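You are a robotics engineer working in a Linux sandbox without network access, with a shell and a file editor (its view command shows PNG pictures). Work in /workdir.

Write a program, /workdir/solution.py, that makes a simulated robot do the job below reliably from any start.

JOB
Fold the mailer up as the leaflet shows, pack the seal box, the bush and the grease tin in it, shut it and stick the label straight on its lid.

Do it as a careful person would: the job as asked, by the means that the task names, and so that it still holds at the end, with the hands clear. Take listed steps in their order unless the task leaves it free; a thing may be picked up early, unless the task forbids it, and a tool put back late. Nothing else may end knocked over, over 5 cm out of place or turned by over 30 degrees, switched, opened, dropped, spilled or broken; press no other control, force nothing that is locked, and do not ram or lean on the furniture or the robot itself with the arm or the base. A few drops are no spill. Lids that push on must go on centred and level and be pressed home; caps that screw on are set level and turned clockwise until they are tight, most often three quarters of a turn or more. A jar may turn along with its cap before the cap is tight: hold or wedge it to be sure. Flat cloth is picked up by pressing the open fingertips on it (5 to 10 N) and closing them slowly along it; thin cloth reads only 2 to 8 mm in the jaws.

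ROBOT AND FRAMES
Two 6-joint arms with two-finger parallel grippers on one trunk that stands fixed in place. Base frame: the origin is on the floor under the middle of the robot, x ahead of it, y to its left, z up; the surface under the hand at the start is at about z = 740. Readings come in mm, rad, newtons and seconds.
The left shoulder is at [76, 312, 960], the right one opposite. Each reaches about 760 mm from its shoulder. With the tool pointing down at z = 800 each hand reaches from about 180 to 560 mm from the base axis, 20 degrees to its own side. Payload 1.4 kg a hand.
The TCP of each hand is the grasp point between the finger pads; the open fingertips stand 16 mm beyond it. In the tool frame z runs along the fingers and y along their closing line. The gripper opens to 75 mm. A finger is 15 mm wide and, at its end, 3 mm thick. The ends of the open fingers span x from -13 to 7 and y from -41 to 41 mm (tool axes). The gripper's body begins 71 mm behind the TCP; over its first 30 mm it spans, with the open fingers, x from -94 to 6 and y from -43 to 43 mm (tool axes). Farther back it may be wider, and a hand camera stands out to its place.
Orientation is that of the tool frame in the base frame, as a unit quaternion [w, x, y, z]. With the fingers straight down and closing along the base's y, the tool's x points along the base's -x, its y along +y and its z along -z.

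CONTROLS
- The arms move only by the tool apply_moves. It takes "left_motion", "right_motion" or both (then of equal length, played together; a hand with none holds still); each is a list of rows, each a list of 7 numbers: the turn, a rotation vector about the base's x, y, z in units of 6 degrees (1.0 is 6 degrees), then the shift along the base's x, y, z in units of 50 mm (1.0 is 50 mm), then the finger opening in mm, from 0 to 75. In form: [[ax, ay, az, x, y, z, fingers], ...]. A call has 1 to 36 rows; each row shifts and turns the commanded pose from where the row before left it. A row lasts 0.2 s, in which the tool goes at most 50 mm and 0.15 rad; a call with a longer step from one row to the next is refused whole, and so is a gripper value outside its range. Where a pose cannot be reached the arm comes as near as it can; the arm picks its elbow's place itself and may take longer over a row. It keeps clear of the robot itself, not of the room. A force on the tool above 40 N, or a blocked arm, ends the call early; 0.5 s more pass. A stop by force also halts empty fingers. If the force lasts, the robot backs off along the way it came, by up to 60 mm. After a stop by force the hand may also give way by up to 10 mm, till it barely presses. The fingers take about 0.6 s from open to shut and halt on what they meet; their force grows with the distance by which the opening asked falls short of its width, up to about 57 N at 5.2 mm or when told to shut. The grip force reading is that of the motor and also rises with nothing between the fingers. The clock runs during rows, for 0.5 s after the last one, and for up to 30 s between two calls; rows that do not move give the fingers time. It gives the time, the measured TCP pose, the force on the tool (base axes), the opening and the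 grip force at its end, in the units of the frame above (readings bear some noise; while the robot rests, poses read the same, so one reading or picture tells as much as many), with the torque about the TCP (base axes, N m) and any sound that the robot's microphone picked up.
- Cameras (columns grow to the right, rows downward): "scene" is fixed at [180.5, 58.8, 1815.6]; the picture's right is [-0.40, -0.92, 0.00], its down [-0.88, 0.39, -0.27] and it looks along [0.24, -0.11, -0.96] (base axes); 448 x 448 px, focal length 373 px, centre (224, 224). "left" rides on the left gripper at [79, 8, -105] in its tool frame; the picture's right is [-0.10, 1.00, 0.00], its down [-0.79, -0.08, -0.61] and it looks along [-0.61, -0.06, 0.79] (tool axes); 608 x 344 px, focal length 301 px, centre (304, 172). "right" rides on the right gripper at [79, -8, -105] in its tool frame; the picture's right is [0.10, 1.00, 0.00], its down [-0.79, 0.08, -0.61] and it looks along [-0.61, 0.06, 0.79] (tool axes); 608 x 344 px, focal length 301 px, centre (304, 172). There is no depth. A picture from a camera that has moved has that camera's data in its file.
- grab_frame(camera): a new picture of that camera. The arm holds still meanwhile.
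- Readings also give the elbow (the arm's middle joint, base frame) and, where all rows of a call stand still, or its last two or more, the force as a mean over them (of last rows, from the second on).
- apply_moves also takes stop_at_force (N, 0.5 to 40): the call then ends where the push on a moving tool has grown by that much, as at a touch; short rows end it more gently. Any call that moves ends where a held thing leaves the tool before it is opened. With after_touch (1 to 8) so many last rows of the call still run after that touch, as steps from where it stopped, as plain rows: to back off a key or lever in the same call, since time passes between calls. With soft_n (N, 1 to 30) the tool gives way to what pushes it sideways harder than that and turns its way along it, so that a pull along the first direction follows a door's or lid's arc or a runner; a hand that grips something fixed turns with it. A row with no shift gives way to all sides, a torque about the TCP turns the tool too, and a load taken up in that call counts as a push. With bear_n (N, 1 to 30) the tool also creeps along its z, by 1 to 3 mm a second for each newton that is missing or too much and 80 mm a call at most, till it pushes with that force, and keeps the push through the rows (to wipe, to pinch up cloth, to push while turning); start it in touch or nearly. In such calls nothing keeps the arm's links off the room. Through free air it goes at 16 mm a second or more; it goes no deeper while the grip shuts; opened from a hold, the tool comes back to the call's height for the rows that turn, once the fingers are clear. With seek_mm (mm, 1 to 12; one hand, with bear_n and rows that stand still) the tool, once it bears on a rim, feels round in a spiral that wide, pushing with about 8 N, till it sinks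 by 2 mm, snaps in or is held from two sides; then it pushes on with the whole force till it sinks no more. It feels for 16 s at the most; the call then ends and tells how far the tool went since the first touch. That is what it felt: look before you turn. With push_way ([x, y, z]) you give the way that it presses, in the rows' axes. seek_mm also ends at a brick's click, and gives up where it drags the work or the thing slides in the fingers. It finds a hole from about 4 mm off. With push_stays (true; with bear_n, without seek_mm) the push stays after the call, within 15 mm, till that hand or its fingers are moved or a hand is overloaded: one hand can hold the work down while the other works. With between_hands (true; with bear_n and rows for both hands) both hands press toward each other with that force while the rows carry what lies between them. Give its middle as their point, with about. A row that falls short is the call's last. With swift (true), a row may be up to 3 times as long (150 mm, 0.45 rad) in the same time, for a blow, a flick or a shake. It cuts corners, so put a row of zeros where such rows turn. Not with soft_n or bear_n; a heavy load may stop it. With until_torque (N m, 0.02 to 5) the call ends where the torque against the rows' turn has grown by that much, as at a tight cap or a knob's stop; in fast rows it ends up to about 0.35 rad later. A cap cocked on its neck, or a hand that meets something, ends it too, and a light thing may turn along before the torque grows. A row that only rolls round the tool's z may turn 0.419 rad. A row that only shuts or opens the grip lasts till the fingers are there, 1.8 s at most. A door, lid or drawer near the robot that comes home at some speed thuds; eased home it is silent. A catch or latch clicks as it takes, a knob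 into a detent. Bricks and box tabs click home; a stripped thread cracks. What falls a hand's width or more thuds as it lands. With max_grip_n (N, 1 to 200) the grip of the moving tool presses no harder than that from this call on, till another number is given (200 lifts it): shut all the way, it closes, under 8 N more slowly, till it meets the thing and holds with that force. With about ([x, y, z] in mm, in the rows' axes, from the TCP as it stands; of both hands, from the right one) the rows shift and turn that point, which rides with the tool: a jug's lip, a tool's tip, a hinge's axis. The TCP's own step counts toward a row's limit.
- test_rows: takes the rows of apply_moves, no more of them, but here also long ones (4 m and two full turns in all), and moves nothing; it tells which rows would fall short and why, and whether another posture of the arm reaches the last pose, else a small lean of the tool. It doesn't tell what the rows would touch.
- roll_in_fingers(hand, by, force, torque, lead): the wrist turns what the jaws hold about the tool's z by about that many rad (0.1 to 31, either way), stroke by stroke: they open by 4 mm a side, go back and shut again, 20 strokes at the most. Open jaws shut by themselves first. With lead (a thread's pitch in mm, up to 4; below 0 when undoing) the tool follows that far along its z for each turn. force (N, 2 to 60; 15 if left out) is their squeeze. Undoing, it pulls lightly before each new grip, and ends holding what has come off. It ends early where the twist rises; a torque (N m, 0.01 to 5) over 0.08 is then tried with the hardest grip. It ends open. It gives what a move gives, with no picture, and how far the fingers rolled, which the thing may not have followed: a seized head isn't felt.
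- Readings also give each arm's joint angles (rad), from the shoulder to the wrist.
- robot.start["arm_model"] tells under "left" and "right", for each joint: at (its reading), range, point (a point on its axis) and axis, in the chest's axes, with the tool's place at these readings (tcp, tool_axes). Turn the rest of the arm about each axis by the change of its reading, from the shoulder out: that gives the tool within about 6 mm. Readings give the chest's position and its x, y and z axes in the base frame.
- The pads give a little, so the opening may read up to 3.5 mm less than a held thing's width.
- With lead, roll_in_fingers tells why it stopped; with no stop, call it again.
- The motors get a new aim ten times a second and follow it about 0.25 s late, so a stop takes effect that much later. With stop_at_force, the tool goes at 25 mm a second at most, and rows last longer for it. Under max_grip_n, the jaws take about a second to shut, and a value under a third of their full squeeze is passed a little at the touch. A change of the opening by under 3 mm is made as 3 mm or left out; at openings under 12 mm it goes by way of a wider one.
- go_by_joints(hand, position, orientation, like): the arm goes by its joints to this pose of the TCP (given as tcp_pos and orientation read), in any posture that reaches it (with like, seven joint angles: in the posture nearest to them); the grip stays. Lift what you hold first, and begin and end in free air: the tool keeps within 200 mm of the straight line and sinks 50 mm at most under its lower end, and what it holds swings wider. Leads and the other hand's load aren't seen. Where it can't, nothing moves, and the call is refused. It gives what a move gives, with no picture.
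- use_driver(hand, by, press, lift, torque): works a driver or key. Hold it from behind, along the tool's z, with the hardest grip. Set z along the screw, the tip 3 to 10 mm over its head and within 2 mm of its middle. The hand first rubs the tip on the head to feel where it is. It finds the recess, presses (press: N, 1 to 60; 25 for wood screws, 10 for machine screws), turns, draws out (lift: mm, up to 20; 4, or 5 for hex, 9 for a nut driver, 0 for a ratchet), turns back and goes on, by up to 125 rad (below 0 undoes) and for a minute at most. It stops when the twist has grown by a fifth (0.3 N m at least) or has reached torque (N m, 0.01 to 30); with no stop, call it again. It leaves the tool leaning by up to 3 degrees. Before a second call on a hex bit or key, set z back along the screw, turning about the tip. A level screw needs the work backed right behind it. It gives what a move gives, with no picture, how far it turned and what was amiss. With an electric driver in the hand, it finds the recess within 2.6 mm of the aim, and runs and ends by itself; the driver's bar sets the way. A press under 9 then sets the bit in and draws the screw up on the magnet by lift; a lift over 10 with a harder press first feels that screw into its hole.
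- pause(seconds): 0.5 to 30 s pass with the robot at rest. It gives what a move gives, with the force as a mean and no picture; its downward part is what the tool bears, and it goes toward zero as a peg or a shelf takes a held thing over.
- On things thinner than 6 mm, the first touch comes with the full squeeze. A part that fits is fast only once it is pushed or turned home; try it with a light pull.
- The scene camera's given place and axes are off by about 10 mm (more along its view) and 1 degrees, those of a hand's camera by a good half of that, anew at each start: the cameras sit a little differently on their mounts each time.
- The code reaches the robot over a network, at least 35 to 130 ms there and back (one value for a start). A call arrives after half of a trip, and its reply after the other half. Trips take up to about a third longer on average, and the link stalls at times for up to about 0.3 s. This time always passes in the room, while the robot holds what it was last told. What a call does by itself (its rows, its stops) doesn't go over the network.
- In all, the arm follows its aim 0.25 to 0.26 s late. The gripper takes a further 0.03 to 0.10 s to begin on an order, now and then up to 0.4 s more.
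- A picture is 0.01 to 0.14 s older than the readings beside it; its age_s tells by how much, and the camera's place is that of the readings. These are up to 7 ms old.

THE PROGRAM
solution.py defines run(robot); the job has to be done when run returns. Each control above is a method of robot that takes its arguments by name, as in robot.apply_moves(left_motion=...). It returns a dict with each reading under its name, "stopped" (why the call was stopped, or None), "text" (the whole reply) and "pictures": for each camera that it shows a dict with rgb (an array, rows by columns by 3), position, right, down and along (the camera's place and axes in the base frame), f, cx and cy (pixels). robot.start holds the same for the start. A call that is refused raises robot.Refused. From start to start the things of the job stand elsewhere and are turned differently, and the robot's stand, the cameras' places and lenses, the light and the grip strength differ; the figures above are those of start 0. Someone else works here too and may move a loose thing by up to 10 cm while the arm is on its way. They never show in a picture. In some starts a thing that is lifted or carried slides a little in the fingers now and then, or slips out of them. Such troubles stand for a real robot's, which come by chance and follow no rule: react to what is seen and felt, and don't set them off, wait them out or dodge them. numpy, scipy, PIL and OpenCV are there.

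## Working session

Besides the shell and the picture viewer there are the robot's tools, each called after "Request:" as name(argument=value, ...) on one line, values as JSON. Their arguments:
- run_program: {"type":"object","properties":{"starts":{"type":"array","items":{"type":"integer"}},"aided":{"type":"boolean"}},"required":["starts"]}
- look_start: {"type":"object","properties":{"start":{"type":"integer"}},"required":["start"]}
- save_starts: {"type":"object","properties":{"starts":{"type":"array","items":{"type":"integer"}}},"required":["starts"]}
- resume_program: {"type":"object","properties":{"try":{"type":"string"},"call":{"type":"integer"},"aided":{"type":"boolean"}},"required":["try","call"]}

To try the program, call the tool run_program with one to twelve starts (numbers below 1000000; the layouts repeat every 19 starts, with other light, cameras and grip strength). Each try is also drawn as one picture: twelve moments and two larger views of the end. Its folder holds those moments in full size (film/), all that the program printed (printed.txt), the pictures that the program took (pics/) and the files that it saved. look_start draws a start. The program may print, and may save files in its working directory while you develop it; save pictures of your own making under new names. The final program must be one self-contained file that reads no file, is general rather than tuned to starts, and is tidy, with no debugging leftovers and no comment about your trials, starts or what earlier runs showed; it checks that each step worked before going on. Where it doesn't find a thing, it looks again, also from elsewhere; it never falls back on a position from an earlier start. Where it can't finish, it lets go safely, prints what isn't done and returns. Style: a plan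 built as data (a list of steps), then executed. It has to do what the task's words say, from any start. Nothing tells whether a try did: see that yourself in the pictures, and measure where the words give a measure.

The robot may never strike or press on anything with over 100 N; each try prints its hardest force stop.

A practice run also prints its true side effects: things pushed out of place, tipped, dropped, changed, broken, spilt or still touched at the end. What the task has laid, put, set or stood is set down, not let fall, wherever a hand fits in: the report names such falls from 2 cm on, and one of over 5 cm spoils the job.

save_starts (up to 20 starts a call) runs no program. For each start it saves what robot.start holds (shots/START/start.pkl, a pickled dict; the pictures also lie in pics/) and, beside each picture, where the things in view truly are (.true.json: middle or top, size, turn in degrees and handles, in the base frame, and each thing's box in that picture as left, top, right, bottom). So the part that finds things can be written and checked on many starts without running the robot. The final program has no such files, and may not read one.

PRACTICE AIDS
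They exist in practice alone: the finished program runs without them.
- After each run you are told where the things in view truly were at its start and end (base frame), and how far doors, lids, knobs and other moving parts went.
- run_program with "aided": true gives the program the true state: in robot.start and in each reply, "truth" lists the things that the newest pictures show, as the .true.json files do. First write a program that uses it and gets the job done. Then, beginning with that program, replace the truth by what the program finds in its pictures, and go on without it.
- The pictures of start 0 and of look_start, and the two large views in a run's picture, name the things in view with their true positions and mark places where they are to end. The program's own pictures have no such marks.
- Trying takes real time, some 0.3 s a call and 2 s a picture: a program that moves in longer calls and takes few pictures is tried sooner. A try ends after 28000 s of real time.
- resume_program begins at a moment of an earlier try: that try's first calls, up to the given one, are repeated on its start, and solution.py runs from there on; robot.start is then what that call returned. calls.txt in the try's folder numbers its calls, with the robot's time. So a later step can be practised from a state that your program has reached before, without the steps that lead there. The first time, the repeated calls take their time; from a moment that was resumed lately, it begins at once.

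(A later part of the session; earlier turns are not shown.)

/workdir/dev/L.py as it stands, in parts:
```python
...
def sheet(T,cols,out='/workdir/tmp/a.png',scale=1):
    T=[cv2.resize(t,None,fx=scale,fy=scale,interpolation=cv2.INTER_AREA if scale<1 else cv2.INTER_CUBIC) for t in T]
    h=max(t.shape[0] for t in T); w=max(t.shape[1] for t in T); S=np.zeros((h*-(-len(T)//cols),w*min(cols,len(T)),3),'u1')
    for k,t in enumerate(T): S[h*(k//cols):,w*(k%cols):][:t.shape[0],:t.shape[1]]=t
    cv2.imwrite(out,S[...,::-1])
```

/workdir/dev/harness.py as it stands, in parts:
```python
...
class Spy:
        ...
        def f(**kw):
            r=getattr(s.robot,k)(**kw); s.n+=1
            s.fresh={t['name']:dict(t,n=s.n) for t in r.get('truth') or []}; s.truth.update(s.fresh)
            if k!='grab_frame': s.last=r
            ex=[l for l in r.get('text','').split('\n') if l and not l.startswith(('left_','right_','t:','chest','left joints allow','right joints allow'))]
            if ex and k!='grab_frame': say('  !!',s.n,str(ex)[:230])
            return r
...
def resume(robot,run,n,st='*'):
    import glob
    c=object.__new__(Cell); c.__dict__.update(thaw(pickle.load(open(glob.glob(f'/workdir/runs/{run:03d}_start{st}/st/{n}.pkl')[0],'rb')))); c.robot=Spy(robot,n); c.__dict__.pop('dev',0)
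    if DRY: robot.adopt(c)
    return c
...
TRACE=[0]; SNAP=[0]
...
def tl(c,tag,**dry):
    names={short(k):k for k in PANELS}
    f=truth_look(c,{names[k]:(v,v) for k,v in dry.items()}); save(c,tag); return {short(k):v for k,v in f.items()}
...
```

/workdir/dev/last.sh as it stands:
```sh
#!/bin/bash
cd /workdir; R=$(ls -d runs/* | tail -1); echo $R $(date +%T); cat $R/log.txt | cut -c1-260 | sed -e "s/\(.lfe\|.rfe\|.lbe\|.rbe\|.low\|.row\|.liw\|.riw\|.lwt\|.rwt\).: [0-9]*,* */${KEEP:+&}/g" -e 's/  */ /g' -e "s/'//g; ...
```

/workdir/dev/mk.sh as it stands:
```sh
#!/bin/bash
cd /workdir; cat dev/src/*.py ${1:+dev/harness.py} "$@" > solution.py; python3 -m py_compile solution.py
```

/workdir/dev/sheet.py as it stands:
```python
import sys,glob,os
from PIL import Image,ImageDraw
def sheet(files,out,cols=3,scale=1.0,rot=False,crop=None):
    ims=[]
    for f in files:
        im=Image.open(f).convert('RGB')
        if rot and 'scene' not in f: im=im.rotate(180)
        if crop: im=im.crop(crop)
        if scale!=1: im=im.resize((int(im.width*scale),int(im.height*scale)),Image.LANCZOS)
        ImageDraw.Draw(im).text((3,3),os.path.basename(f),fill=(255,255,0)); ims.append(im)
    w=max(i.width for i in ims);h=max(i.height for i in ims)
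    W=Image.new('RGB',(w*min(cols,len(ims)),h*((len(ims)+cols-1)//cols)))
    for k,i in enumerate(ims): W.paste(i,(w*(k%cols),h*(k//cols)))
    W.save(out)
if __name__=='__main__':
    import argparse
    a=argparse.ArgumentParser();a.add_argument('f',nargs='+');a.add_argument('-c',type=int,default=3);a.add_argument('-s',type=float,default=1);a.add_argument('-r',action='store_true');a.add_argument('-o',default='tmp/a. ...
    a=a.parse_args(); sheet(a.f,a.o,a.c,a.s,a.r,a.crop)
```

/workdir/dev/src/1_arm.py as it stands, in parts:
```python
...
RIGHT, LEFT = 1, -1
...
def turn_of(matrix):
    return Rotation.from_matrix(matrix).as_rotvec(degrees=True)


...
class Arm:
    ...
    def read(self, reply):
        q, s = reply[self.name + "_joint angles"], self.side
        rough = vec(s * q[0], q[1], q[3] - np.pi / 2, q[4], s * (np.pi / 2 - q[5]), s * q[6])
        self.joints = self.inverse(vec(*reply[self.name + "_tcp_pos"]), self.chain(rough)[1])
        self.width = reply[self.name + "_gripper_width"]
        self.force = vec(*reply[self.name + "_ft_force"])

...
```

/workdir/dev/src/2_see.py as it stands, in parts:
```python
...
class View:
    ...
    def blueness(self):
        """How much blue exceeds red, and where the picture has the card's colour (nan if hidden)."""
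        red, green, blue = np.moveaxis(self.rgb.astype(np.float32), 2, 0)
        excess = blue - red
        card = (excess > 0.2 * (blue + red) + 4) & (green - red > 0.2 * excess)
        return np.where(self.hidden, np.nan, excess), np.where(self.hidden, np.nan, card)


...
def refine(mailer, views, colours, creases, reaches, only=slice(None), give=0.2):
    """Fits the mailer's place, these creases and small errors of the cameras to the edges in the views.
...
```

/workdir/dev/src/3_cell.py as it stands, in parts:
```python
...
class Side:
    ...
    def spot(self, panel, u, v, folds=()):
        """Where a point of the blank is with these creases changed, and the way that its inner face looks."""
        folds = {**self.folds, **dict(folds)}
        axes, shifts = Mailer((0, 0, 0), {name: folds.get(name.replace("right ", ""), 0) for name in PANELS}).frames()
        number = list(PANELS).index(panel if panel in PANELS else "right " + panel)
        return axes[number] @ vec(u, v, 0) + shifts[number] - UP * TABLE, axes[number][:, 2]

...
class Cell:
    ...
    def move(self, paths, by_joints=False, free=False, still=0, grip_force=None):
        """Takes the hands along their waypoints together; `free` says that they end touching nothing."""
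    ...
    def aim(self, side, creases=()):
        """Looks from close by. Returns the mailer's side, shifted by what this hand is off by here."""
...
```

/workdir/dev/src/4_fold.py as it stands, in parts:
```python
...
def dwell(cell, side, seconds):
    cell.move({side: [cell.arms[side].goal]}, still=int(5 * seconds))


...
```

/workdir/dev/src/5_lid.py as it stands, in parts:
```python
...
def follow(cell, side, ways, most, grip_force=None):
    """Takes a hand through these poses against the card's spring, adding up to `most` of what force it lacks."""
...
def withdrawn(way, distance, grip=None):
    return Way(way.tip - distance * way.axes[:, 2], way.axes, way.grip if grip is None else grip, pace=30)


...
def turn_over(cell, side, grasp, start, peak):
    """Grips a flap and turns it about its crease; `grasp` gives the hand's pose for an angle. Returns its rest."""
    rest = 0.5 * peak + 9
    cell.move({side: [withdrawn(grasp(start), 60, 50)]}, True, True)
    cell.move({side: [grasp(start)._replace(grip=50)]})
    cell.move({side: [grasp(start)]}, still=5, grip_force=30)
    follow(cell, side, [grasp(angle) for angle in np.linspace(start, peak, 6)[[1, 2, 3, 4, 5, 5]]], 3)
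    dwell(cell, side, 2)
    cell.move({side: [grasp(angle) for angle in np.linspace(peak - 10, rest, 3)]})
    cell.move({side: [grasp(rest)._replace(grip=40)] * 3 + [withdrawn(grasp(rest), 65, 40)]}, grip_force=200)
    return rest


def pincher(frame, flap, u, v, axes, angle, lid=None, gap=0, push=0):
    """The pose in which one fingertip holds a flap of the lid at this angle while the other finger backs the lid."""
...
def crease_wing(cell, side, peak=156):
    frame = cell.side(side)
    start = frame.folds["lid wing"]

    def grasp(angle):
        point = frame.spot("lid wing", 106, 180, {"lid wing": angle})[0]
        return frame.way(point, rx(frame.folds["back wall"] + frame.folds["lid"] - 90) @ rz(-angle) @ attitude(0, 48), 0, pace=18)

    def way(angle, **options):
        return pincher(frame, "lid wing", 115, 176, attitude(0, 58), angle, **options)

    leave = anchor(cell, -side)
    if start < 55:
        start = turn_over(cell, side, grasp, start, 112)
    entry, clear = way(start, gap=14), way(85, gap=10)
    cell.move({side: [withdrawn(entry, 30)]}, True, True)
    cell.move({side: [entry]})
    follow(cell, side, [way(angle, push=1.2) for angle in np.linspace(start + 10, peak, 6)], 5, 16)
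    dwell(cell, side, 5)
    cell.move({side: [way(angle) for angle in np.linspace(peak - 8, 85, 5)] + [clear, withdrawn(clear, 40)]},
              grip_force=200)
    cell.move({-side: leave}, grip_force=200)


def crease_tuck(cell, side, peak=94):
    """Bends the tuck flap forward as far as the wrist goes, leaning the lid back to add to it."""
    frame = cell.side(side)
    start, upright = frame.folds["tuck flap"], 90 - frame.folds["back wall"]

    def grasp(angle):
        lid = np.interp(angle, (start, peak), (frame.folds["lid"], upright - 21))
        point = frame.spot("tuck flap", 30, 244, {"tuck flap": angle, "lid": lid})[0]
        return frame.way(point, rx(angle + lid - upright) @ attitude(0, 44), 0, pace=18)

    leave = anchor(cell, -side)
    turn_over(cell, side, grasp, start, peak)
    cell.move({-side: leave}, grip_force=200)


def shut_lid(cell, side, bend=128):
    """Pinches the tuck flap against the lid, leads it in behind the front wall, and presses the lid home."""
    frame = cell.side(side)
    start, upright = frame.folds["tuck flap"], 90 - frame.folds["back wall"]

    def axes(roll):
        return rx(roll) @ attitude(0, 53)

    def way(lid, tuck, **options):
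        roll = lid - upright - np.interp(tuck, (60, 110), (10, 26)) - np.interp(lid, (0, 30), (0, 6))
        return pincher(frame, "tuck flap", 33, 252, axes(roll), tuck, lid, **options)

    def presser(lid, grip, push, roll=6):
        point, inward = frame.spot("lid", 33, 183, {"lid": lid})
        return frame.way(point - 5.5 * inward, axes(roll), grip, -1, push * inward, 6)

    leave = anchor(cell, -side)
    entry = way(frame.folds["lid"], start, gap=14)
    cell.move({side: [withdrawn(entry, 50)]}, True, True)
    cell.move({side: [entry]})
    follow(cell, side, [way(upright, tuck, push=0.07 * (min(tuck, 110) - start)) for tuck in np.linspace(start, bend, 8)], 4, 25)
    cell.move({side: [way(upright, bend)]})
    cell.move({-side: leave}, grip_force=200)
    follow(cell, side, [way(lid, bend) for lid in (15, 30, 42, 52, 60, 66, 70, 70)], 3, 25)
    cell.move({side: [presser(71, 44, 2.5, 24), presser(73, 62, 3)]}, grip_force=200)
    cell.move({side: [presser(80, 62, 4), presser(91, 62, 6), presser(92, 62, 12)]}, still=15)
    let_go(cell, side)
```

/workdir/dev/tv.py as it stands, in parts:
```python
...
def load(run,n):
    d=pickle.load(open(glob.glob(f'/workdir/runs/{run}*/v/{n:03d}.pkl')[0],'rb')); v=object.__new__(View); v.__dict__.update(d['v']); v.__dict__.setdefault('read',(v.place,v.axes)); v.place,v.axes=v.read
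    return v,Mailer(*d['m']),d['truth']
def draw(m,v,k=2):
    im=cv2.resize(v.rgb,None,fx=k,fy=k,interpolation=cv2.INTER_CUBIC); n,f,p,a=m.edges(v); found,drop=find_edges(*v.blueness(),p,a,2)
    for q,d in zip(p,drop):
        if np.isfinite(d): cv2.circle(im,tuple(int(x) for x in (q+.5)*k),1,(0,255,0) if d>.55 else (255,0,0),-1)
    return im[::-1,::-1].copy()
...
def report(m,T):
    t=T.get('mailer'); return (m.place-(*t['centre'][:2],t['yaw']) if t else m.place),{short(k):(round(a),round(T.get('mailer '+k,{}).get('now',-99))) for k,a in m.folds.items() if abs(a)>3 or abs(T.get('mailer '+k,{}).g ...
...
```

```bash
cd /workdir; dev/last.sh 5 0.5 25
```

```text
runs/059_start5 03:38:30
 472 l at [-87 -16 44] err [ 1. -5.7 -8. ] F [ 1.1 -1.7 20.9] cmd [ 0. 0. -16.] w 9 {llw: 91, fw: 90, bw: 91, tf: 51, }
 477 r at [ 33 49 184] err [ 0.5 -0.7 -1.5] F [-0. 3.9 0.7] cmd [ 0.4 -0.3 -0.4] w 41 {tf: 51, llw: 91, l: 2, rlw: 93, fw: 90, bw: 91}
 479 r at [ 33 47 177] err [ 0.9 0. -1. ] F [0.1 1.4 0. ] cmd [ 0.4 -0.5 -1.1] w 44 {tf: 51, llw: 91, l: 6, rlw: 93, fw: 90, bw: 91, }
 481 r at [ 33 45 169] err [ 0.8 -0.2 -2.1] F [-0. -1.1 0.8] cmd [ 0.2 -0.8 -1.6] w 46 {tf: 53, llw: 91, l: 9, rlw: 93, fw: 90, bw: 91, }
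 483 r at [ 33 43 161] err [-0.2 -1.2 0. ] F [ 0.2 -3.8 2.1] cmd [ 0.2 -1.1 -1.8] w 47 {tf: 53, llw: 91, l: 13, rlw: 93, fw: 90, bw: 91, }
 485 r at [ 33 41 152] err [-1.6 0.2 4.1] F [-0.3 2.9 2.9] cmd [ 0.2 -1.2 -1.9] w 44 {tf: 53, llw: 91, l: 15, rlw: 93, fw: 90, bw: 91, }
 487 r at [ 33 41 146] err [-2.7 0.7 6.9] F [0.6 1.6 2.9] cmd [ 0.3 -1. -1.9] w 40 {tf: 52, llw: 91, l: 17, rlw: 93, fw: 90, bw: 91, }
 489 r at [ 33 42 140] err [-0.3 2.6 -0.1] F [ 0.4 -3.1 1.6] cmd [ 0.6 -0.8 -2. ] w 37 {l: 17, llw: 91, rlw: 93, tf: 50, fw: 90, bw: 91}
 494 r at [ 33 7 122] err [-0.2 9.2 6. ] F [0.1 1.8 0.2] cmd [ 0.1 -0.3 0.1] w 39 {l: 6, llw: 91, rlw: 93, tf: 48, fw: 90, bw: 91, }
 496 r at [ 33 -5 110] err [-0.4 6.5 6.9] F [-0.4 1.3 0. ] cmd [ 0.1 -1.2 -0.3] w 39 {l: 8, llw: 91, rlw: 93, tf: 44, bw: 91, fw: 90, }
 498 r at [ 33 -12 99] err [ 0.8 -7.2 -4.8] F [-0.5 2.6 -0.5] cmd [-0.2 -1.5 -1. ] w 39 {l: 9, llw: 91, bw: 91, rlw: 93, fw: 90, tf: 40, }
 500 r at [ 33 -17 89] err [-0.7 -3. -1.1] F [-0.4 1.4 1. ] cmd [-0.3 -0.9 -0.9] w 39 {l: 8, bw: 91, llw: 91, fw: 90, rlw: 93, tf: 40, }
 502 r at [ 33 -20 82] err [ 1.1 -6.4 -6.9] F [-0. 0.2 0.8] cmd [-0.2 -0.5 -0.9] w 39 {l: 6, bw: 91, llw: 91, fw: 90, tf: 40, rlw: 93, }
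 504 r at [ 33 -21 76] err [ 1.1 -1.5 -2.5] F [-0.4 0.2 2.1] cmd [-0.1 -0.1 -0.4] w 39 {l: 5, bw: 91, llw: 91, fw: 90, tf: 40, rlw: 93, }
 506 r at [ 33 -21 76] err [ 0.4 -2. -2.5] F [ 0.2 -0.1 -0.4] cmd [-0.2 -0. -0.2] w 39 {l: 5, bw: 91, llw: 91, fw: 90, tf: 40, rlw: 93, }
 508 r at [ 33 -41 84] err [ 9.8 -19.4 -20. ] F [-0.1 -0.2 0. ] cmd [ 0. -0.9 -2.9] w 62 {bw: 91, l: 5, llw: 91, fw: 90, rlw: 93, tf: 40, }
 510 r at [ 33 -46 61] err [ 37.6 -47. -54. ] F [ 0.3 -0.6 3.2] cmd [ 0. 0.2 -12. ] w 62 {bw: 91, llw: 91, fw: 90, l: 5, tf: 40, }
 516 at [ 377. 28. -169.] {fw: 90, bw: 91, l: 4, tf: 40, rlw: 93, llw: 91, }
== call 516 t=895 shut
 File "solution.py", line 666, in move raise Trouble(f"the {NAME[side]} hand cannot reach there") <run_path>.Trouble: the left hand cannot reach there 
```

View /workdir/tmp/a.png

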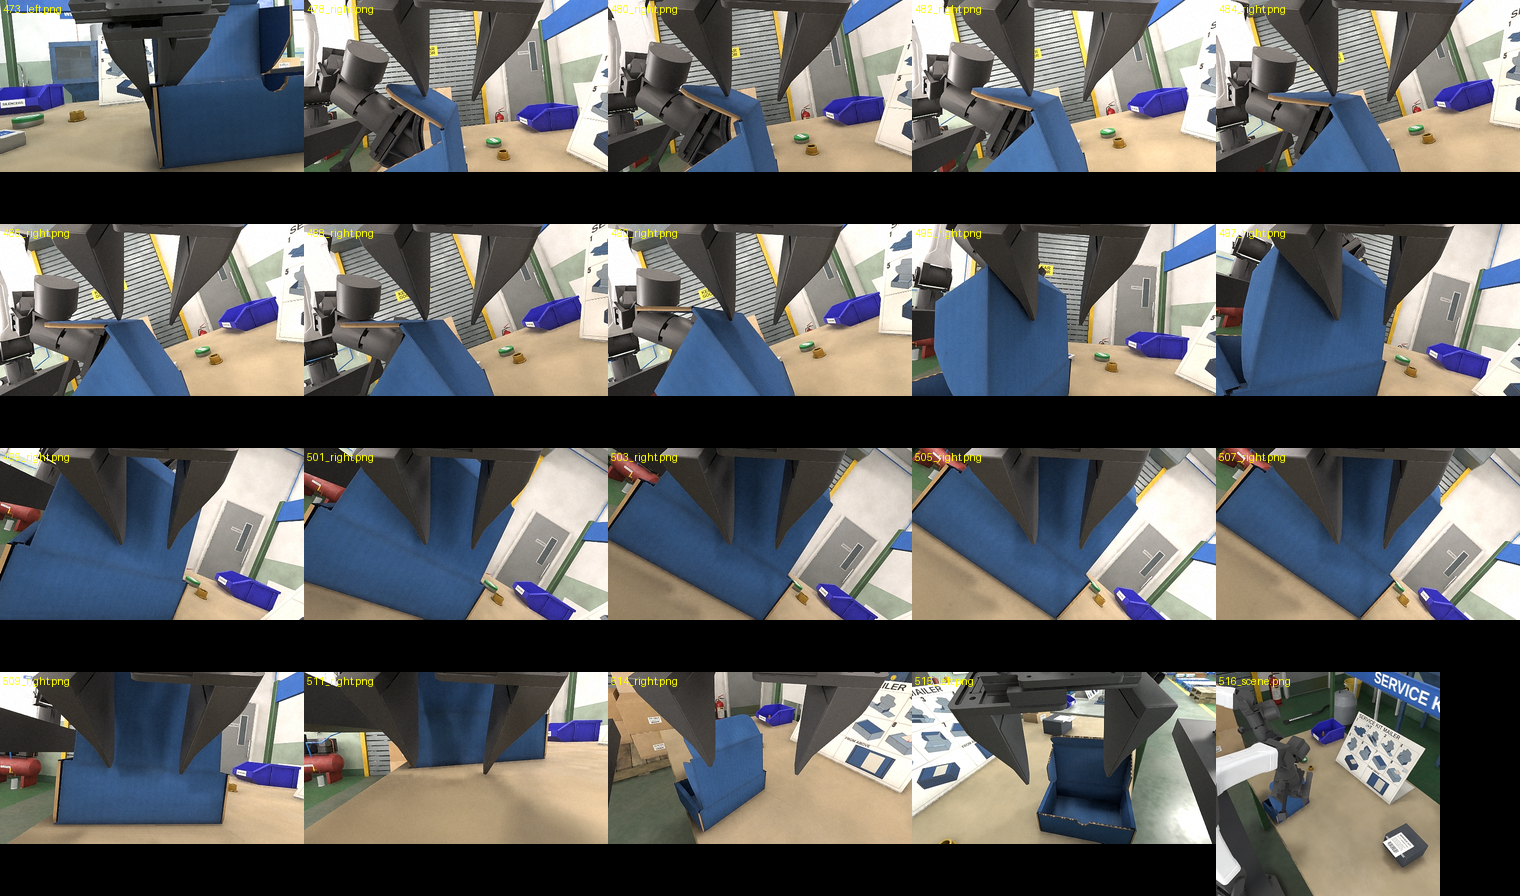

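View /workdir/runs/059_start5/film.png

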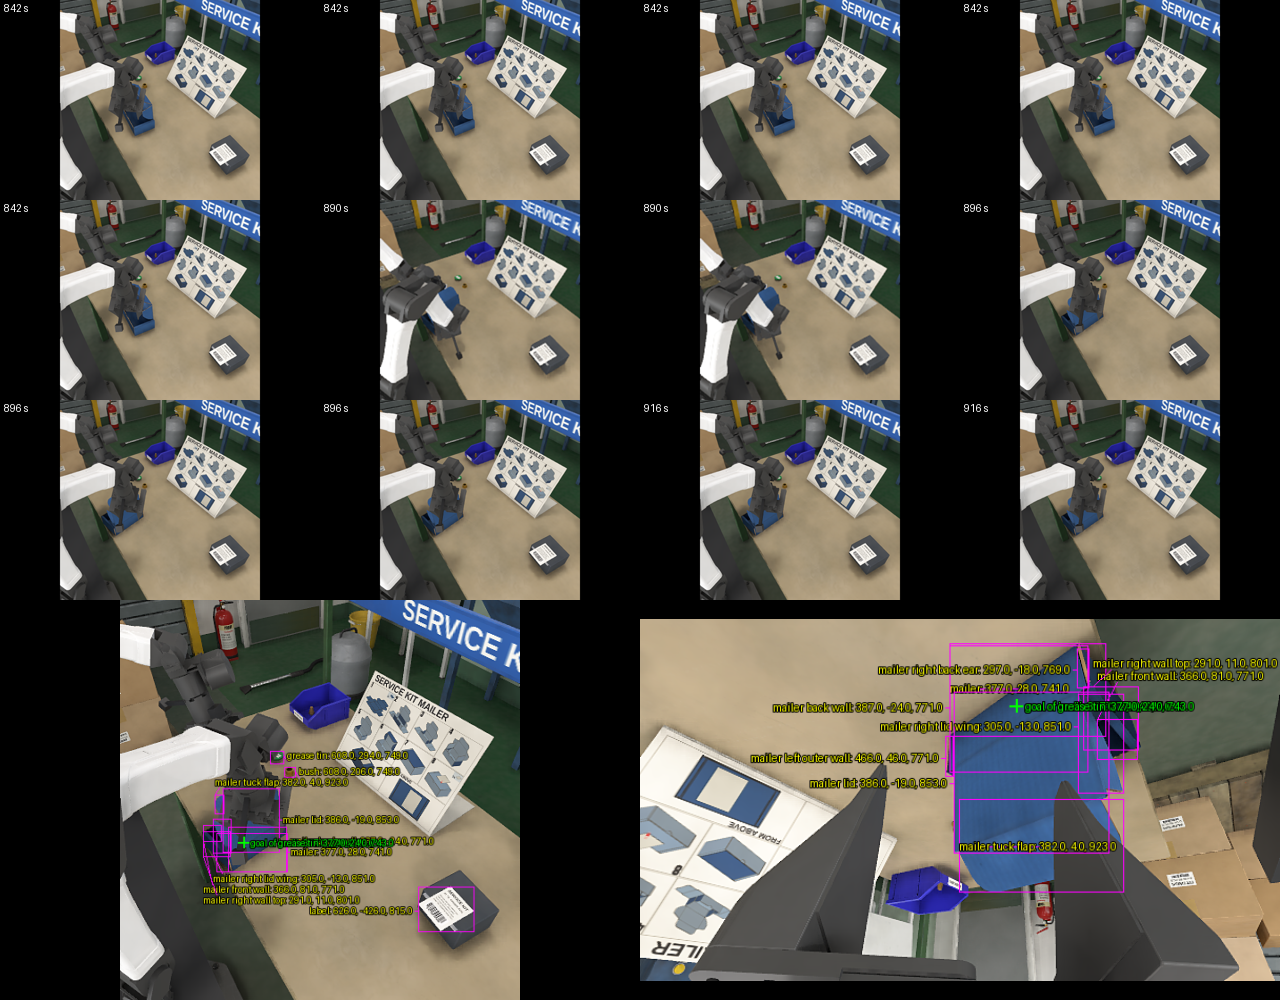

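```bash
cd /workdir; cat dev/tv.py; cat dev/L.py | head -40; ls runs/059_start5/v | head -20
```

```text
"""tv.py run n1,n2 [ranges] : offline tracker test on recorded views; draws model edges"""
exec(open('/workdir/dev/L.py').read())
def load(run,n):
    d=pickle.load(open(glob.glob(f'/workdir/runs/{run}*/v/{n:03d}.pkl')[0],'rb')); v=object.__new__(View); v.__dict__.update(d['v']); v.__dict__.setdefault('read',(v.place,v.axes)); v.place,v.axes=v.read
    return v,Mailer(*d['m']),d['truth']
def draw(m,v,k=2):
    im=cv2.resize(v.rgb,None,fx=k,fy=k,interpolation=cv2.INTER_CUBIC); n,f,p,a=m.edges(v); found,drop=find_edges(*v.blueness(),p,a,2)
    for q,d in zip(p,drop):
        if np.isfinite(d): cv2.circle(im,tuple(int(x) for x in (q+.5)*k),1,(0,255,0) if d>.55 else (255,0,0),-1)
    return im[::-1,::-1].copy()
def short(n): return ''.join(w[0] for w in n.split())
def report(m,T):
    t=T.get('mailer'); return (m.place-(*t['centre'][:2],t['yaw']) if t else m.place),{short(k):(round(a),round(T.get('mailer '+k,{}).get('now',-99))) for k,a in m.folds.items() if abs(a)>3 or abs(T.get('mailer '+k,{}).get('now',0))>3}
if __name__=='__main__' and len(sys.argv)>2:
    L=[load(sys.argv[1],int(n)) for n in sys.argv[2].split(',')]; V=[l[0] for l in L]; T={}
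    for l in L: T.update(l[2])
    t=time.time(); m,sh=track(L[0][1],V,eval(sys.argv[3]) if len(sys.argv)>3 else {},(30,30,10)); print(*report(m,T),round(sh,2),round(time.time()-t,1),[(v.place-v.read[0],turn_of(v.axes@v.read[1].T)) for v in V]); sheet([draw(m,v) for v in V],1)
import glob,pickle,json,time,sys
for f in sorted(glob.glob('/workdir/dev/src/*.py')): exec(compile(open(f).read(),f,'exec'))
np.set_printoptions(precision=1,suppress=True,linewidth=200)
def start(i): return pickle.load(open(f'/workdir/shots/{i}/start.pkl','rb'))
def truth(i):
    tr={}
    for c in('left','right','scene'):
        for t in json.load(open(f'/workdir/shots/{i}/pics/000_{c}.true.json'))['things']: tr[t['name']]=t
    return tr
def sheet(T,cols,out='/workdir/tmp/a.png',scale=1):
    T=[cv2.resize(t,None,fx=scale,fy=scale,interpolation=cv2.INTER_AREA if scale<1 else cv2.INTER_CUBIC) for t in T]
    h=max(t.shape[0] for t in T); w=max(t.shape[1] for t in T); S=np.zeros((h*-(-len(T)//cols),w*min(cols,len(T)),3),'u1')
    for k,t in enumerate(T): S[h*(k//cols):,w*(k%cols):][:t.shape[0],:t.shape[1]]=t
    cv2.imwrite(out,S[...,::-1])
473.pkl
473_left.png
478.pkl
478_right.png
480.pkl
480_right.png
482.pkl
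482_right.png
484.pkl
484_right.png
486.pkl
486_right.png
488.pkl
488_right.png
490.pkl
490_right.png
495.pkl
495_right.png
497.pkl
497_right.png
```

```bash
cd /workdir; cat > tmp/z3.py <<'E'
__name__='x'; exec(open('/workdir/dev/tv.py').read())
out=[]
for n in (478,484):
    v,m,T=load('059',n); a=draw(m,v)
    seen=refine(m,[v],[v.blueness()],['lid','tuck flap'],(24,12,6,3))
    t=T['mailer']; print(seen.place-m.place,v.place-v.read[0],turn_of(v.axes@v.read[1].T),report(seen,T),m.place-(*t['centre'][:2],t['yaw']))
    out+=[a[::-1,::-1],draw(seen,v)[::-1,::-1]]
sheet(out,2,scale=.7)
E
python3 tmp/z3.py
```

```text
[-2.7 -6.8 -0.1] [0.1 0.3 0.8] [ 0.1  0.  -0. ] (array([-8.9, -2.6, -0.1]), {'fw': (89, 90), 'bw': (89, 91), 'l': (5, 2), 'tf': (53, 51), 'rfe': (90, -99), 'rbe': (90, -99), 'rlw': (93, 93), 'row': (90, -99), 'rwt': (80, 80), 'riw': (99, -99), 'lfe': (90, 90), 'lbe': (90, -99), 'llw': (91, 91), 'low': (90, 90), 'lwt': (83, 83), 'liw': (96, -99)}) [-6.2  4.1 -0. ]
[ 3.9 -0.1  5.6] [-0.2  0.  -0. ] [-0.   0.1  0. ] (array([-2.3,  4. ,  5.5]), {'fw': (89, 90), 'bw': (89, 91), 'l': (13, 13), 'tf': (51, 53), 'rfe': (90, -99), 'rbe': (90, -99), 'rlw': (93, 93), 'row': (90, -99), 'rwt': (80, 80), 'riw': (99, -99), 'lfe': (90, 90), 'lbe': (90, -99), 'llw': (91, 91), 'low': (90, 90), 'lwt': (83, 83), 'liw': (96, -99)}) [-6.2  4.1 -0. ]
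```

View /workdir/tmp/a.png

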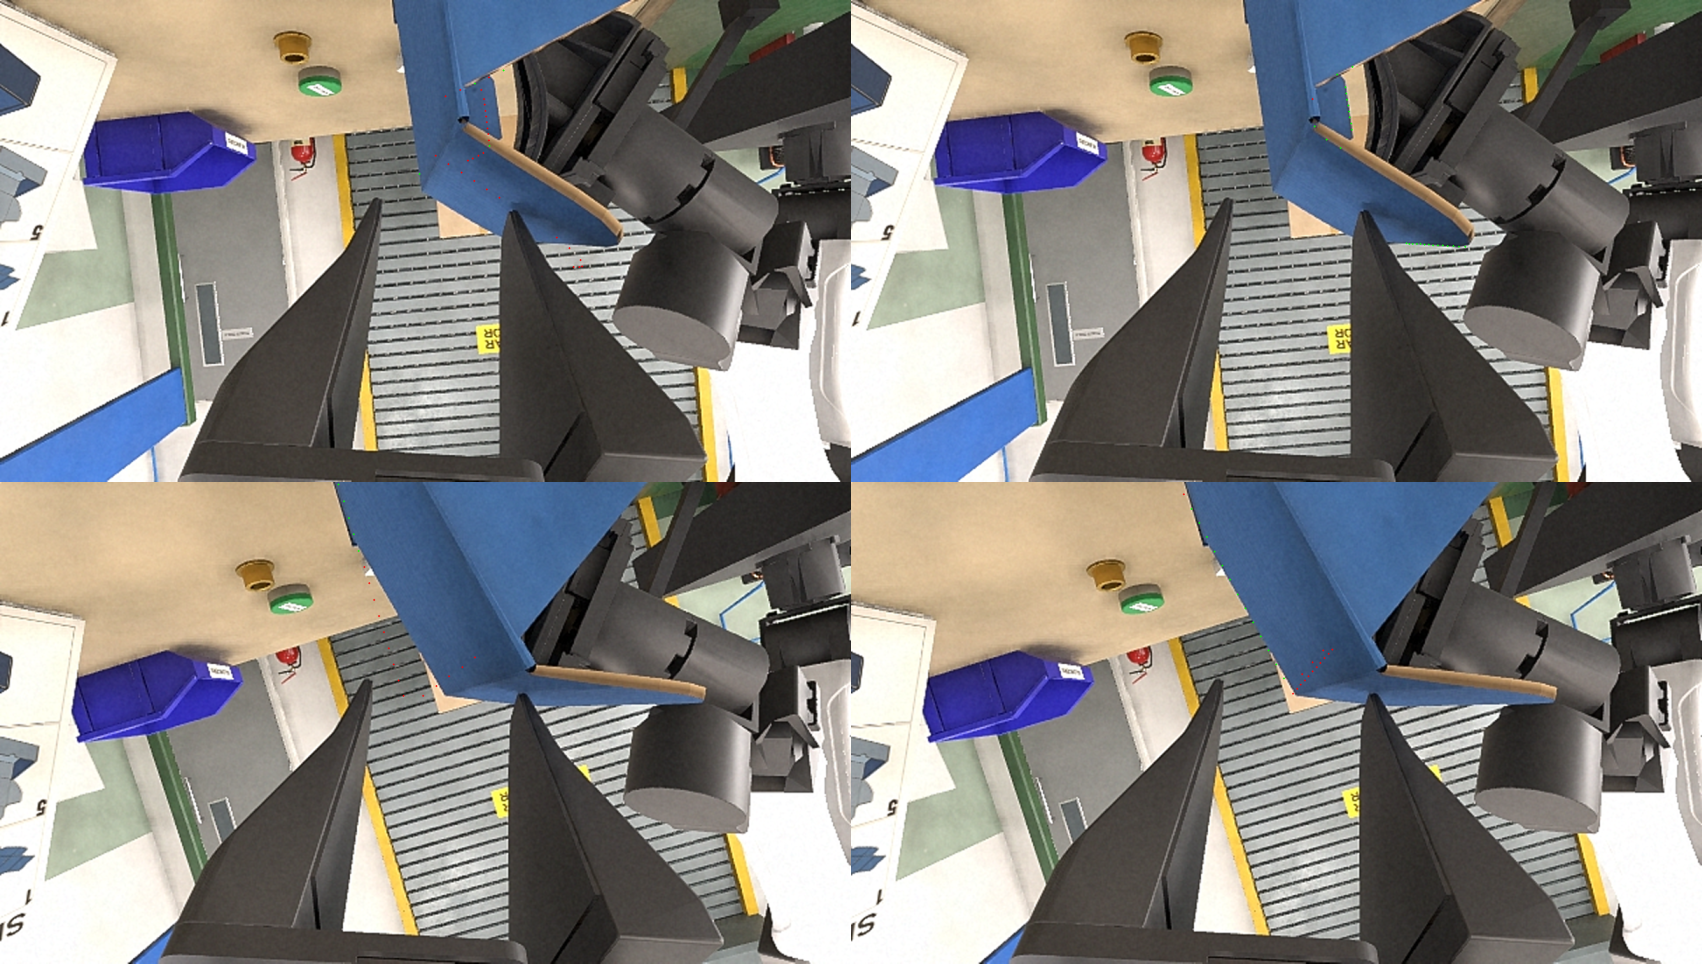

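```bash
cd /workdir; python3 - <<'E'
p='dev/src/5_lid.py'; s=open(p).read()
s=s.replace("def crease_tuck(cell, side, peak=94):","def crease_tuck(cell, side, peak=120):")
s=s.replace("lid = np.interp(angle, (start, peak), (frame.folds[\"lid\"], upright - 21))","lid = np.interp(angle, (start, 60, peak), (frame.folds[\"lid\"], upright - 5, upright - 47))")
s=s.replace("    dwell(cell, side, 2)\n","    dwell(cell, side, 5)\n")
s=s.replace('''    entry = way(frame.folds["lid"], start, gap=14)
    cell.move({side: [withdrawn(entry, 50)]}, True, True)
    cell.move({side: [entry]})
    follow(cell, side, [way(upright, tuck, push=0.07 * (min(tuck, 110) - start)) for tuck in np.linspace(start, bend, 8)], 4, 25)
''','''    cell.move({side: [withdrawn(way(frame.folds["lid"], start, gap=18), 45)]}, True, True, still=1)
    frame = cell.aim(side, ["lid", "tuck flap"])
    lid, start = frame.folds["lid"], frame.folds["tuck flap"]
    cell.move({side: [way(lid, start, gap=12)]})
    follow(cell, side, [way(angle, start, push=0.5) for angle in np.linspace(lid, upright + 7, 3)]
           + [way(upright + 7, tuck, push=1 + 0.07 * (min(tuck, 110) - start)) for tuck in np.linspace(start + 10, bend, 7)], 4, 25)
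''')
s=s.replace("    cell.move({side: [way(upright, bend)]})\n","    cell.move({side: [way(upright + 7, bend)]})\n")
s=s.replace("        roll = lid - upright - np.interp(tuck, (60, 110), (10, 26)) - np.interp(lid, (0, 30), (0, 6))\n        return pincher(frame, \"tuck flap\", 33, 252,","        roll = max(-22, lid - upright - np.interp(tuck, (60, 110), (15, 30)))\n        return pincher(frame, \"tuck flap\", 33, 255,")
s=s.replace("(15, 30, 42, 52, 60, 66, 70, 70)","(18, 30, 42, 52, 60, 65, 68, 68)").replace("presser(71, 44, 2.5, 24), presser(73, 62, 3)","presser(69, 44, 2.5, 22), presser(72, 62, 3)").replace('frame.spot("lid", 33, 183','frame.spot("lid", 33, 180')
open(p,'w').write(s)
E
cat > dev/x5.py <<'E'
@guard
def run(robot):
    c=resume(robot,57,435,5); c.mailer.folds['back wall']=91
    TRACE[0]=99; SNAP[0]=1; crease_tuck(c,RIGHT); f=tl(c,'tuck',tf=68,l=-15)
    if f['tf']>60: shut_lid(c,RIGHT); f=tl(c,'shut',l=90)
E
dev/mk.sh dev/x5.py; python3 dev/fake.py 5 | grep -v "finger\|body" | cut -c1-220
```

```text
-- 5
== call 453 t=33 tuck
   traced2:1381/shut_lid:1257 {'r joint3': (-0.19, '9/9')}Traceback (most recent call last):
  File "/workdir/dev/fake.py", line 32, in <module>
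    FAKE=Fake(i); print('--',i); run(FAKE)
                                 ~~~^^^^^^
  File "solution.py", line 1364, in run
  File "solution.py", line 1388, in run
  File "solution.py", line 1257, in shut_lid
  File "solution.py", line 1381, in traced2
  File "solution.py", line 1341, in traced
  File "<string>", line 36, in _move
  File "solution.py", line 666, in move
Trouble: the right hand cannot reach there
```

```bash
cd /workdir; python3 - <<'E'
p='dev/src/5_lid.py'; s=open(p).read()
s=s.replace("roll = max(-22, lid - upright - np.interp(tuck, (60, 110), (15, 30)))","roll = max(lid - upright - 31, np.interp(tuck, (70, 115), (-4, -23)))")
open(p,'w').write(s)
E
dev/mk.sh dev/x5.py; python3 dev/fake.py 5 | grep -v "finger\|body" | cut -c1-220
```

```text
-- 5
== call 453 t=33 tuck
== call 483 t=79 shut
dry ok
```

Request:
resume_program(try="057_start5", call=435, aided=true)

```text
start 5: the program ran to its end; ended at 881 s after 82 calls; force stops 0; side effects: none; picture: runs/060_start5/film.png
truly, at the start (base frame, mm): mailer middle [440.0, -51.0, 741.0], turned -91.0 degrees; seal box middle [476.0, 268.0, 748.0], turned -32.0 degrees; mailer inside top [444.0, -51.0, 743.0], turned -91.0 degrees; bush middle [608.0, 206.0, 749.0], turned 171.0 degrees; grease tin middle [608.0, 294.0, 749.0], turned -75.0 degrees; label middle [626.0, -426.0, 815.0], turned -94.0 degrees; mailer front wall middle [357.0, -50.0, 741.0], turned to 0.0 degrees (shut 90.0, open 0.0); mailer right front ear middle [357.0, -161.0, 741.0], turned to -0.0 degrees (shut 90.0, open 0.0); mailer left front ear middle [359.0, 61.0, 741.0], turned to -0.0 degrees (shut 90.0, open 0.0); mailer right outer wall middle [439.0, -171.0, 741.0], turned to -0.0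 degrees (shut 90.0, open 0.0); mailer right wall top middle [438.0, -204.0, 741.0], turned to 0.0 degrees (shut 90.0, open 0.0); mailer left outer wall middle [441.0, 70.0, 741.0], turned to -0.0 degrees (shut 90.0, open 0.0); mailer right inner wall middle [438.0, -236.0, 741.0], turned to 0.0 degrees (shut 90.0, open 0.0); mailer left wall top middle [442.0, 103.0, 741.0], turned to 0.0 degrees (shut 90.0, open 0.0); mailer back wall middle [524.0, -51.0, 741.0], turned to -0.0 degrees (shut 90.0, open 0.0); mailer right back ear middle [521.0, -163.0, 741.0], turned to 0.0 degrees (shut 90.0, open 0.0)
truly, at the end (base frame, mm): seal box middle [476.0, 268.0, 748.0], turned -32.0 degrees; bush middle [608.0, 206.0, 749.0], turned 171.0 degrees; grease tin middle [608.0, 294.0, 749.0], turned -75.0 degrees; label middle [626.0, -426.0, 815.0], turned -94.0 degrees; mailer right wall top middle [424.0, -109.0, 801.0], turned to 79.8 degrees (shut 90.0, open 0.0); mailer left wall top middle [454.0, 64.0, 801.0], turned to 83.0 degrees (shut 90.0, open 0.0); mailer right lid wing middle [427.0, -100.0, 777.0], turned to 92.9 degrees (shut 90.0, open 0.0); mailer right outer wall middle [424.0, -112.0, 771.0], turned to 89.6 degrees (shut 90.0, open 0.0); mailer right inner wall middle [425.0, -105.0, 773.0], turned to 99.4 degrees (shut 90.0, open 0.0); mailer left lid wing middle [453.0, 55.0, 777.0], turned to 91.0 degrees (shut 90.0, open 0.0); mailer left outer wall middle [455.0, 67.0, 771.0], turned to 89.6 degrees (shut 90.0, open 0.0); mailer left inner wall middle [453.0, 60.0, 772.0], turned to 96.3 degrees (shut 90.0, open 0.0); mailer lid middle [439.0, -23.0, 798.0], turned to 91.3 degrees (shut 90.0, open 0.0); mailer front wall middle [386.0, -13.0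, 771.0], turned to 89.2 degrees (shut 90.0, open 0.0); mailer tuck flap middle [389.0, -14.0, 770.0], turned to 88.3 degrees (shut 90.0, open 0.0); mailer back wall middle [492.0, -32.0, 771.0], turned to 91.3 degrees (shut 90.0, open 0.0)
truly, parts that move: mailer front wall turns from 90 (shut) to 0 (open) degrees: 0 at the start, 0 to 89.6 on the way, 89.2 at the end; mailer right front ear turns from 90 (shut) to 0 (open) degrees: -0 at the start, -0 to -0 on the way, -0 at the end; mailer left front ear turns from 90 (shut) to 0 (open) degrees: -0 at the start, -0 to 89.8 on the way, 89.5 at the end; mailer right outer wall turns from 90 (shut) to 0 (open) degrees: -0 at the start, -0 to 90.4 on the way, 89.6 at the end; mailer right wall top turns from 90 (shut) to 0 (open) degrees: 0 at the start, 0 to 80.6 on the way, 79.8 at the end; mailer left outer wall turns from 90 (shut) to 0 (open) degrees: -0 at the start, -0 to 90.4 on the way, 89.6 at the end; mailer right inner wall turns from 90 (shut) to 0 (open) degrees: 0 at the start, 0 to 99.9 on the way, 99.4 at the end; mailer left wall top turns from 90 (shut) to 0 (open) degrees: 0 at the start, 0 to 83.8 on the way, 83 at the end
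```

```bash
cd /workdir; sed -i 's/-e "s\/.\/\/g; s\/, llw: 1\[01\]\/\/; s\/llw: 1\[01\], \/\/"/XX/' dev/last.sh; cat > dev/last.sh <<'E'
#!/bin/bash
cd /workdir; R=${R:-$(ls -d runs/* | tail -1)}; echo $R $(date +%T); cat $R/log.txt | sed -E -e "s/'//g" -e "s/\b(${HIDE:-lfe|rfe|lbe|rbe|low|row|liw|riw|lwt|rwt}): -?[0-9]+,? ?//g" -e 's/  +/ /g' | cut -c1-240 | tail -n ${N:-200}; ls $R/v/*.png >/dev/null 2>&1 && python3 dev/sheet.py -c ${1:-4} -s ${2:-0.6} -r $(ls $R/v/*.png | tail -n ${3:-16})
E
export HIDE="lfe|rfe|lbe|rbe|low|row|liw|riw|lwt|rwt|llw|rlw|fw"; dev/last.sh 6 0.42 36
```

```text
runs/060_start5 03:59:05
 439 l at [-87 -16 44] err [ 0.2 -5.8 -8.6] F [ 0.5 -0.6 20.3] cmd [ 0. 0. -16.] w 9 {bw: 90, }
 445 r at [ 30 42 184] err [0.9 0.5 1.1] F [ 1.3 -0.8 2.9] cmd [-0.6 1.2 -0.7] w 2 {tf: 47, l: -2, bw: 88}
 447 r at [ 30 56 176] err [0.7 1.3 0.1] F [ 0.7 -2.6 2.7] cmd [-0.9 1.3 -0.9] w 2 {tf: 71, l: -9, }
 449 r at [ 30 83 162] err [-1. 0.7 2.4] F [ 2.8 -3.5 3.2] cmd [-0.8 1. -0.8] w 2 {tf: 94, l: -23, bw: 85}
 451 r at [ 30 105 140] err [-1.2 1.1 3.5] F [ 3.9 -3.5 3.8] cmd [-0.7 0.8 -0.9] w 2 {tf: 118, l: -39, bw: 85, }
 453 r at [ 30 105 140] err [-0.8 1.5 3. ] F [ 0.1 -1.4 0.5] cmd [-0.5 0.6 -1. ] w 2 {tf: 118, l: -39, bw: 85, }
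 455 r at [ 30 105 140] err [-1.2 1.3 2.8] F [ 2.6 -2.3 2. ] cmd [-0.5 0.6 -1. ] w 2 {tf: 118, l: -39, bw: 85, }
 463 at [441. -8. -95.] {bw: 91, l: -16, tf: 69, }
== call 463 t=824 tuck
 467 l at [-87 -16 44] err [ 1.4 -5.4 -7.1] F [ 1. 0.1 18.2] cmd [ 0. 0. -16.] w 9 {bw: 90, l: -16, tf: 69, }
 aim r [ 8. -1.8 -2.3] -0.4
 472 r at [ 42 82 184] err [-0. 2.1 -2. ] F [-0.1 4.8 0.5] cmd [-0. -0. -0.4] w 47 {tf: 70, l: -16, bw: 90, }
 474 r at [ 41 53 183] err [-0.4 3.4 2.2] F [0.4 3.5 0.2] cmd [ 0.2 -0.4 -0.2] w 44 {tf: 75, l: -10, bw: 90, }
 476 r at [ 41 27 175] err [-1. 2.7 3.4] F [-0.4 3.1 1.1] cmd [ 0.3 -0.8 -0.3] w 47 {tf: 76, l: -12, bw: 90, }
 478 r at [ 41 26 167] err [-3.1 2.6 6.7] F [-0. 2.4 2.6] cmd [ 0.4 -1.2 -1.8] w 50 {tf: 77, l: -5, bw: 91}
 480 r at [ 41 26 160] err [-3.2 4.9 12.3] F [ 1.2 -1.4 5.7] cmd [ 0.7 -1.6 -2.8] w 50 {tf: 77, l: -5, bw: 91, }
 482 r at [ 41 25 153] err [-6.1 7.2 18.4] F [ 2.4 -2.1 8.4] cmd [ 0.7 -2.1 -4.4] w 50 {tf: 77, l: -7, bw: 91, }
 484 r at [ 41 25 146] err [-7.3 11.1 24.1] F [ 1.7 -1.9 12.4] cmd [ 1. -2.6 -5.8] w 50 {tf: 77, l: -9, bw: 91, }
 486 r at [ 41 25 140] err [-10.2 16.2 30.8] F [ 0.6 1.6 12. ] cmd [ 0.9 -2.6 -5.6] w 46 {tf: 81, l: -12, bw: 91, }
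 488 r at [ 41 27 135] err [-3.6 -4.6 -5. ] F [-2.1 2.3 2.8] cmd [ 1.1 -2.6 -5. ] w 44 {tf: 120, l: 10, }
 490 r at [ 41 28 131] err [-2.2 -4.1 -2. ] F [-0.9 0.2 3.3] cmd [ 2.1 -2. -3.8] w 40 {tf: 125, l: 10, }
 495 r at [ 41 1 115] err [-4.2 3.4 9.5] F [-0.7 2.5 4.2] cmd [ 0.1 0.1 -1.2] w 40 {tf: 125, l: 23, }
 497 r at [ 41 -10 103] err [-4.4 2.9 8.1] F [-1.4 2.6 3.5] cmd [ 0.4 0. -2.2] w 40 {tf: 127, l: 35, }
 499 r at [ 41 -17 92] err [-3.3 2. 5.6] F [-0.4 -1. 4. ] cmd [ 0.7 0. -2.9] w 40 {tf: 128, l: 47, }
 501 r at [ 41 -21 82] err [-2.6 3.7 4.2] F [-0.2 -0.1 4. ] cmd [ 0.8 0. -2.9] w 40 {tf: 128, l: 57, }
 503 r at [ 41 -23 76] err [0.5 3.7 3.2] F [-0.5 -0.3 2.9] cmd [ 1.2 -0.4 -2.7] w 40 {tf: 126, l: 64, }
 505 r at [ 41 -24 72] err [ 1.2 1.6 -0.3] F [0.8 0.4 3.3] cmd [ 0.9 -0.6 -2.8] w 40 {tf: 124, l: 70, }
 507 r at [ 41 -24 72] err [ 1.1 1.1 -0.6] F [-1.1 1.5 3. ] cmd [ 0.8 -0.9 -2.7] w 40 {tf: 124, l: 70, }
 509 r at [ 41 -42 80] err [ 1.8 -4.3 -6.7] F [1.1 0.5 2.2] cmd [-0. -0.9 -2.9] w 63 {tf: 98, l: 80, }
 511 r at [ 41 -47 57] err [ 0.6 1.6 -1.6] F [ 0.3 -1. 12.7] cmd [ 0. 0.6 -12. ] w 63 {tf: 88, l: 91, }
 517 at [ 439. -23. -100.] {bw: 91, l: 91, tf: 88, }
== call 517 t=880 shut
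```

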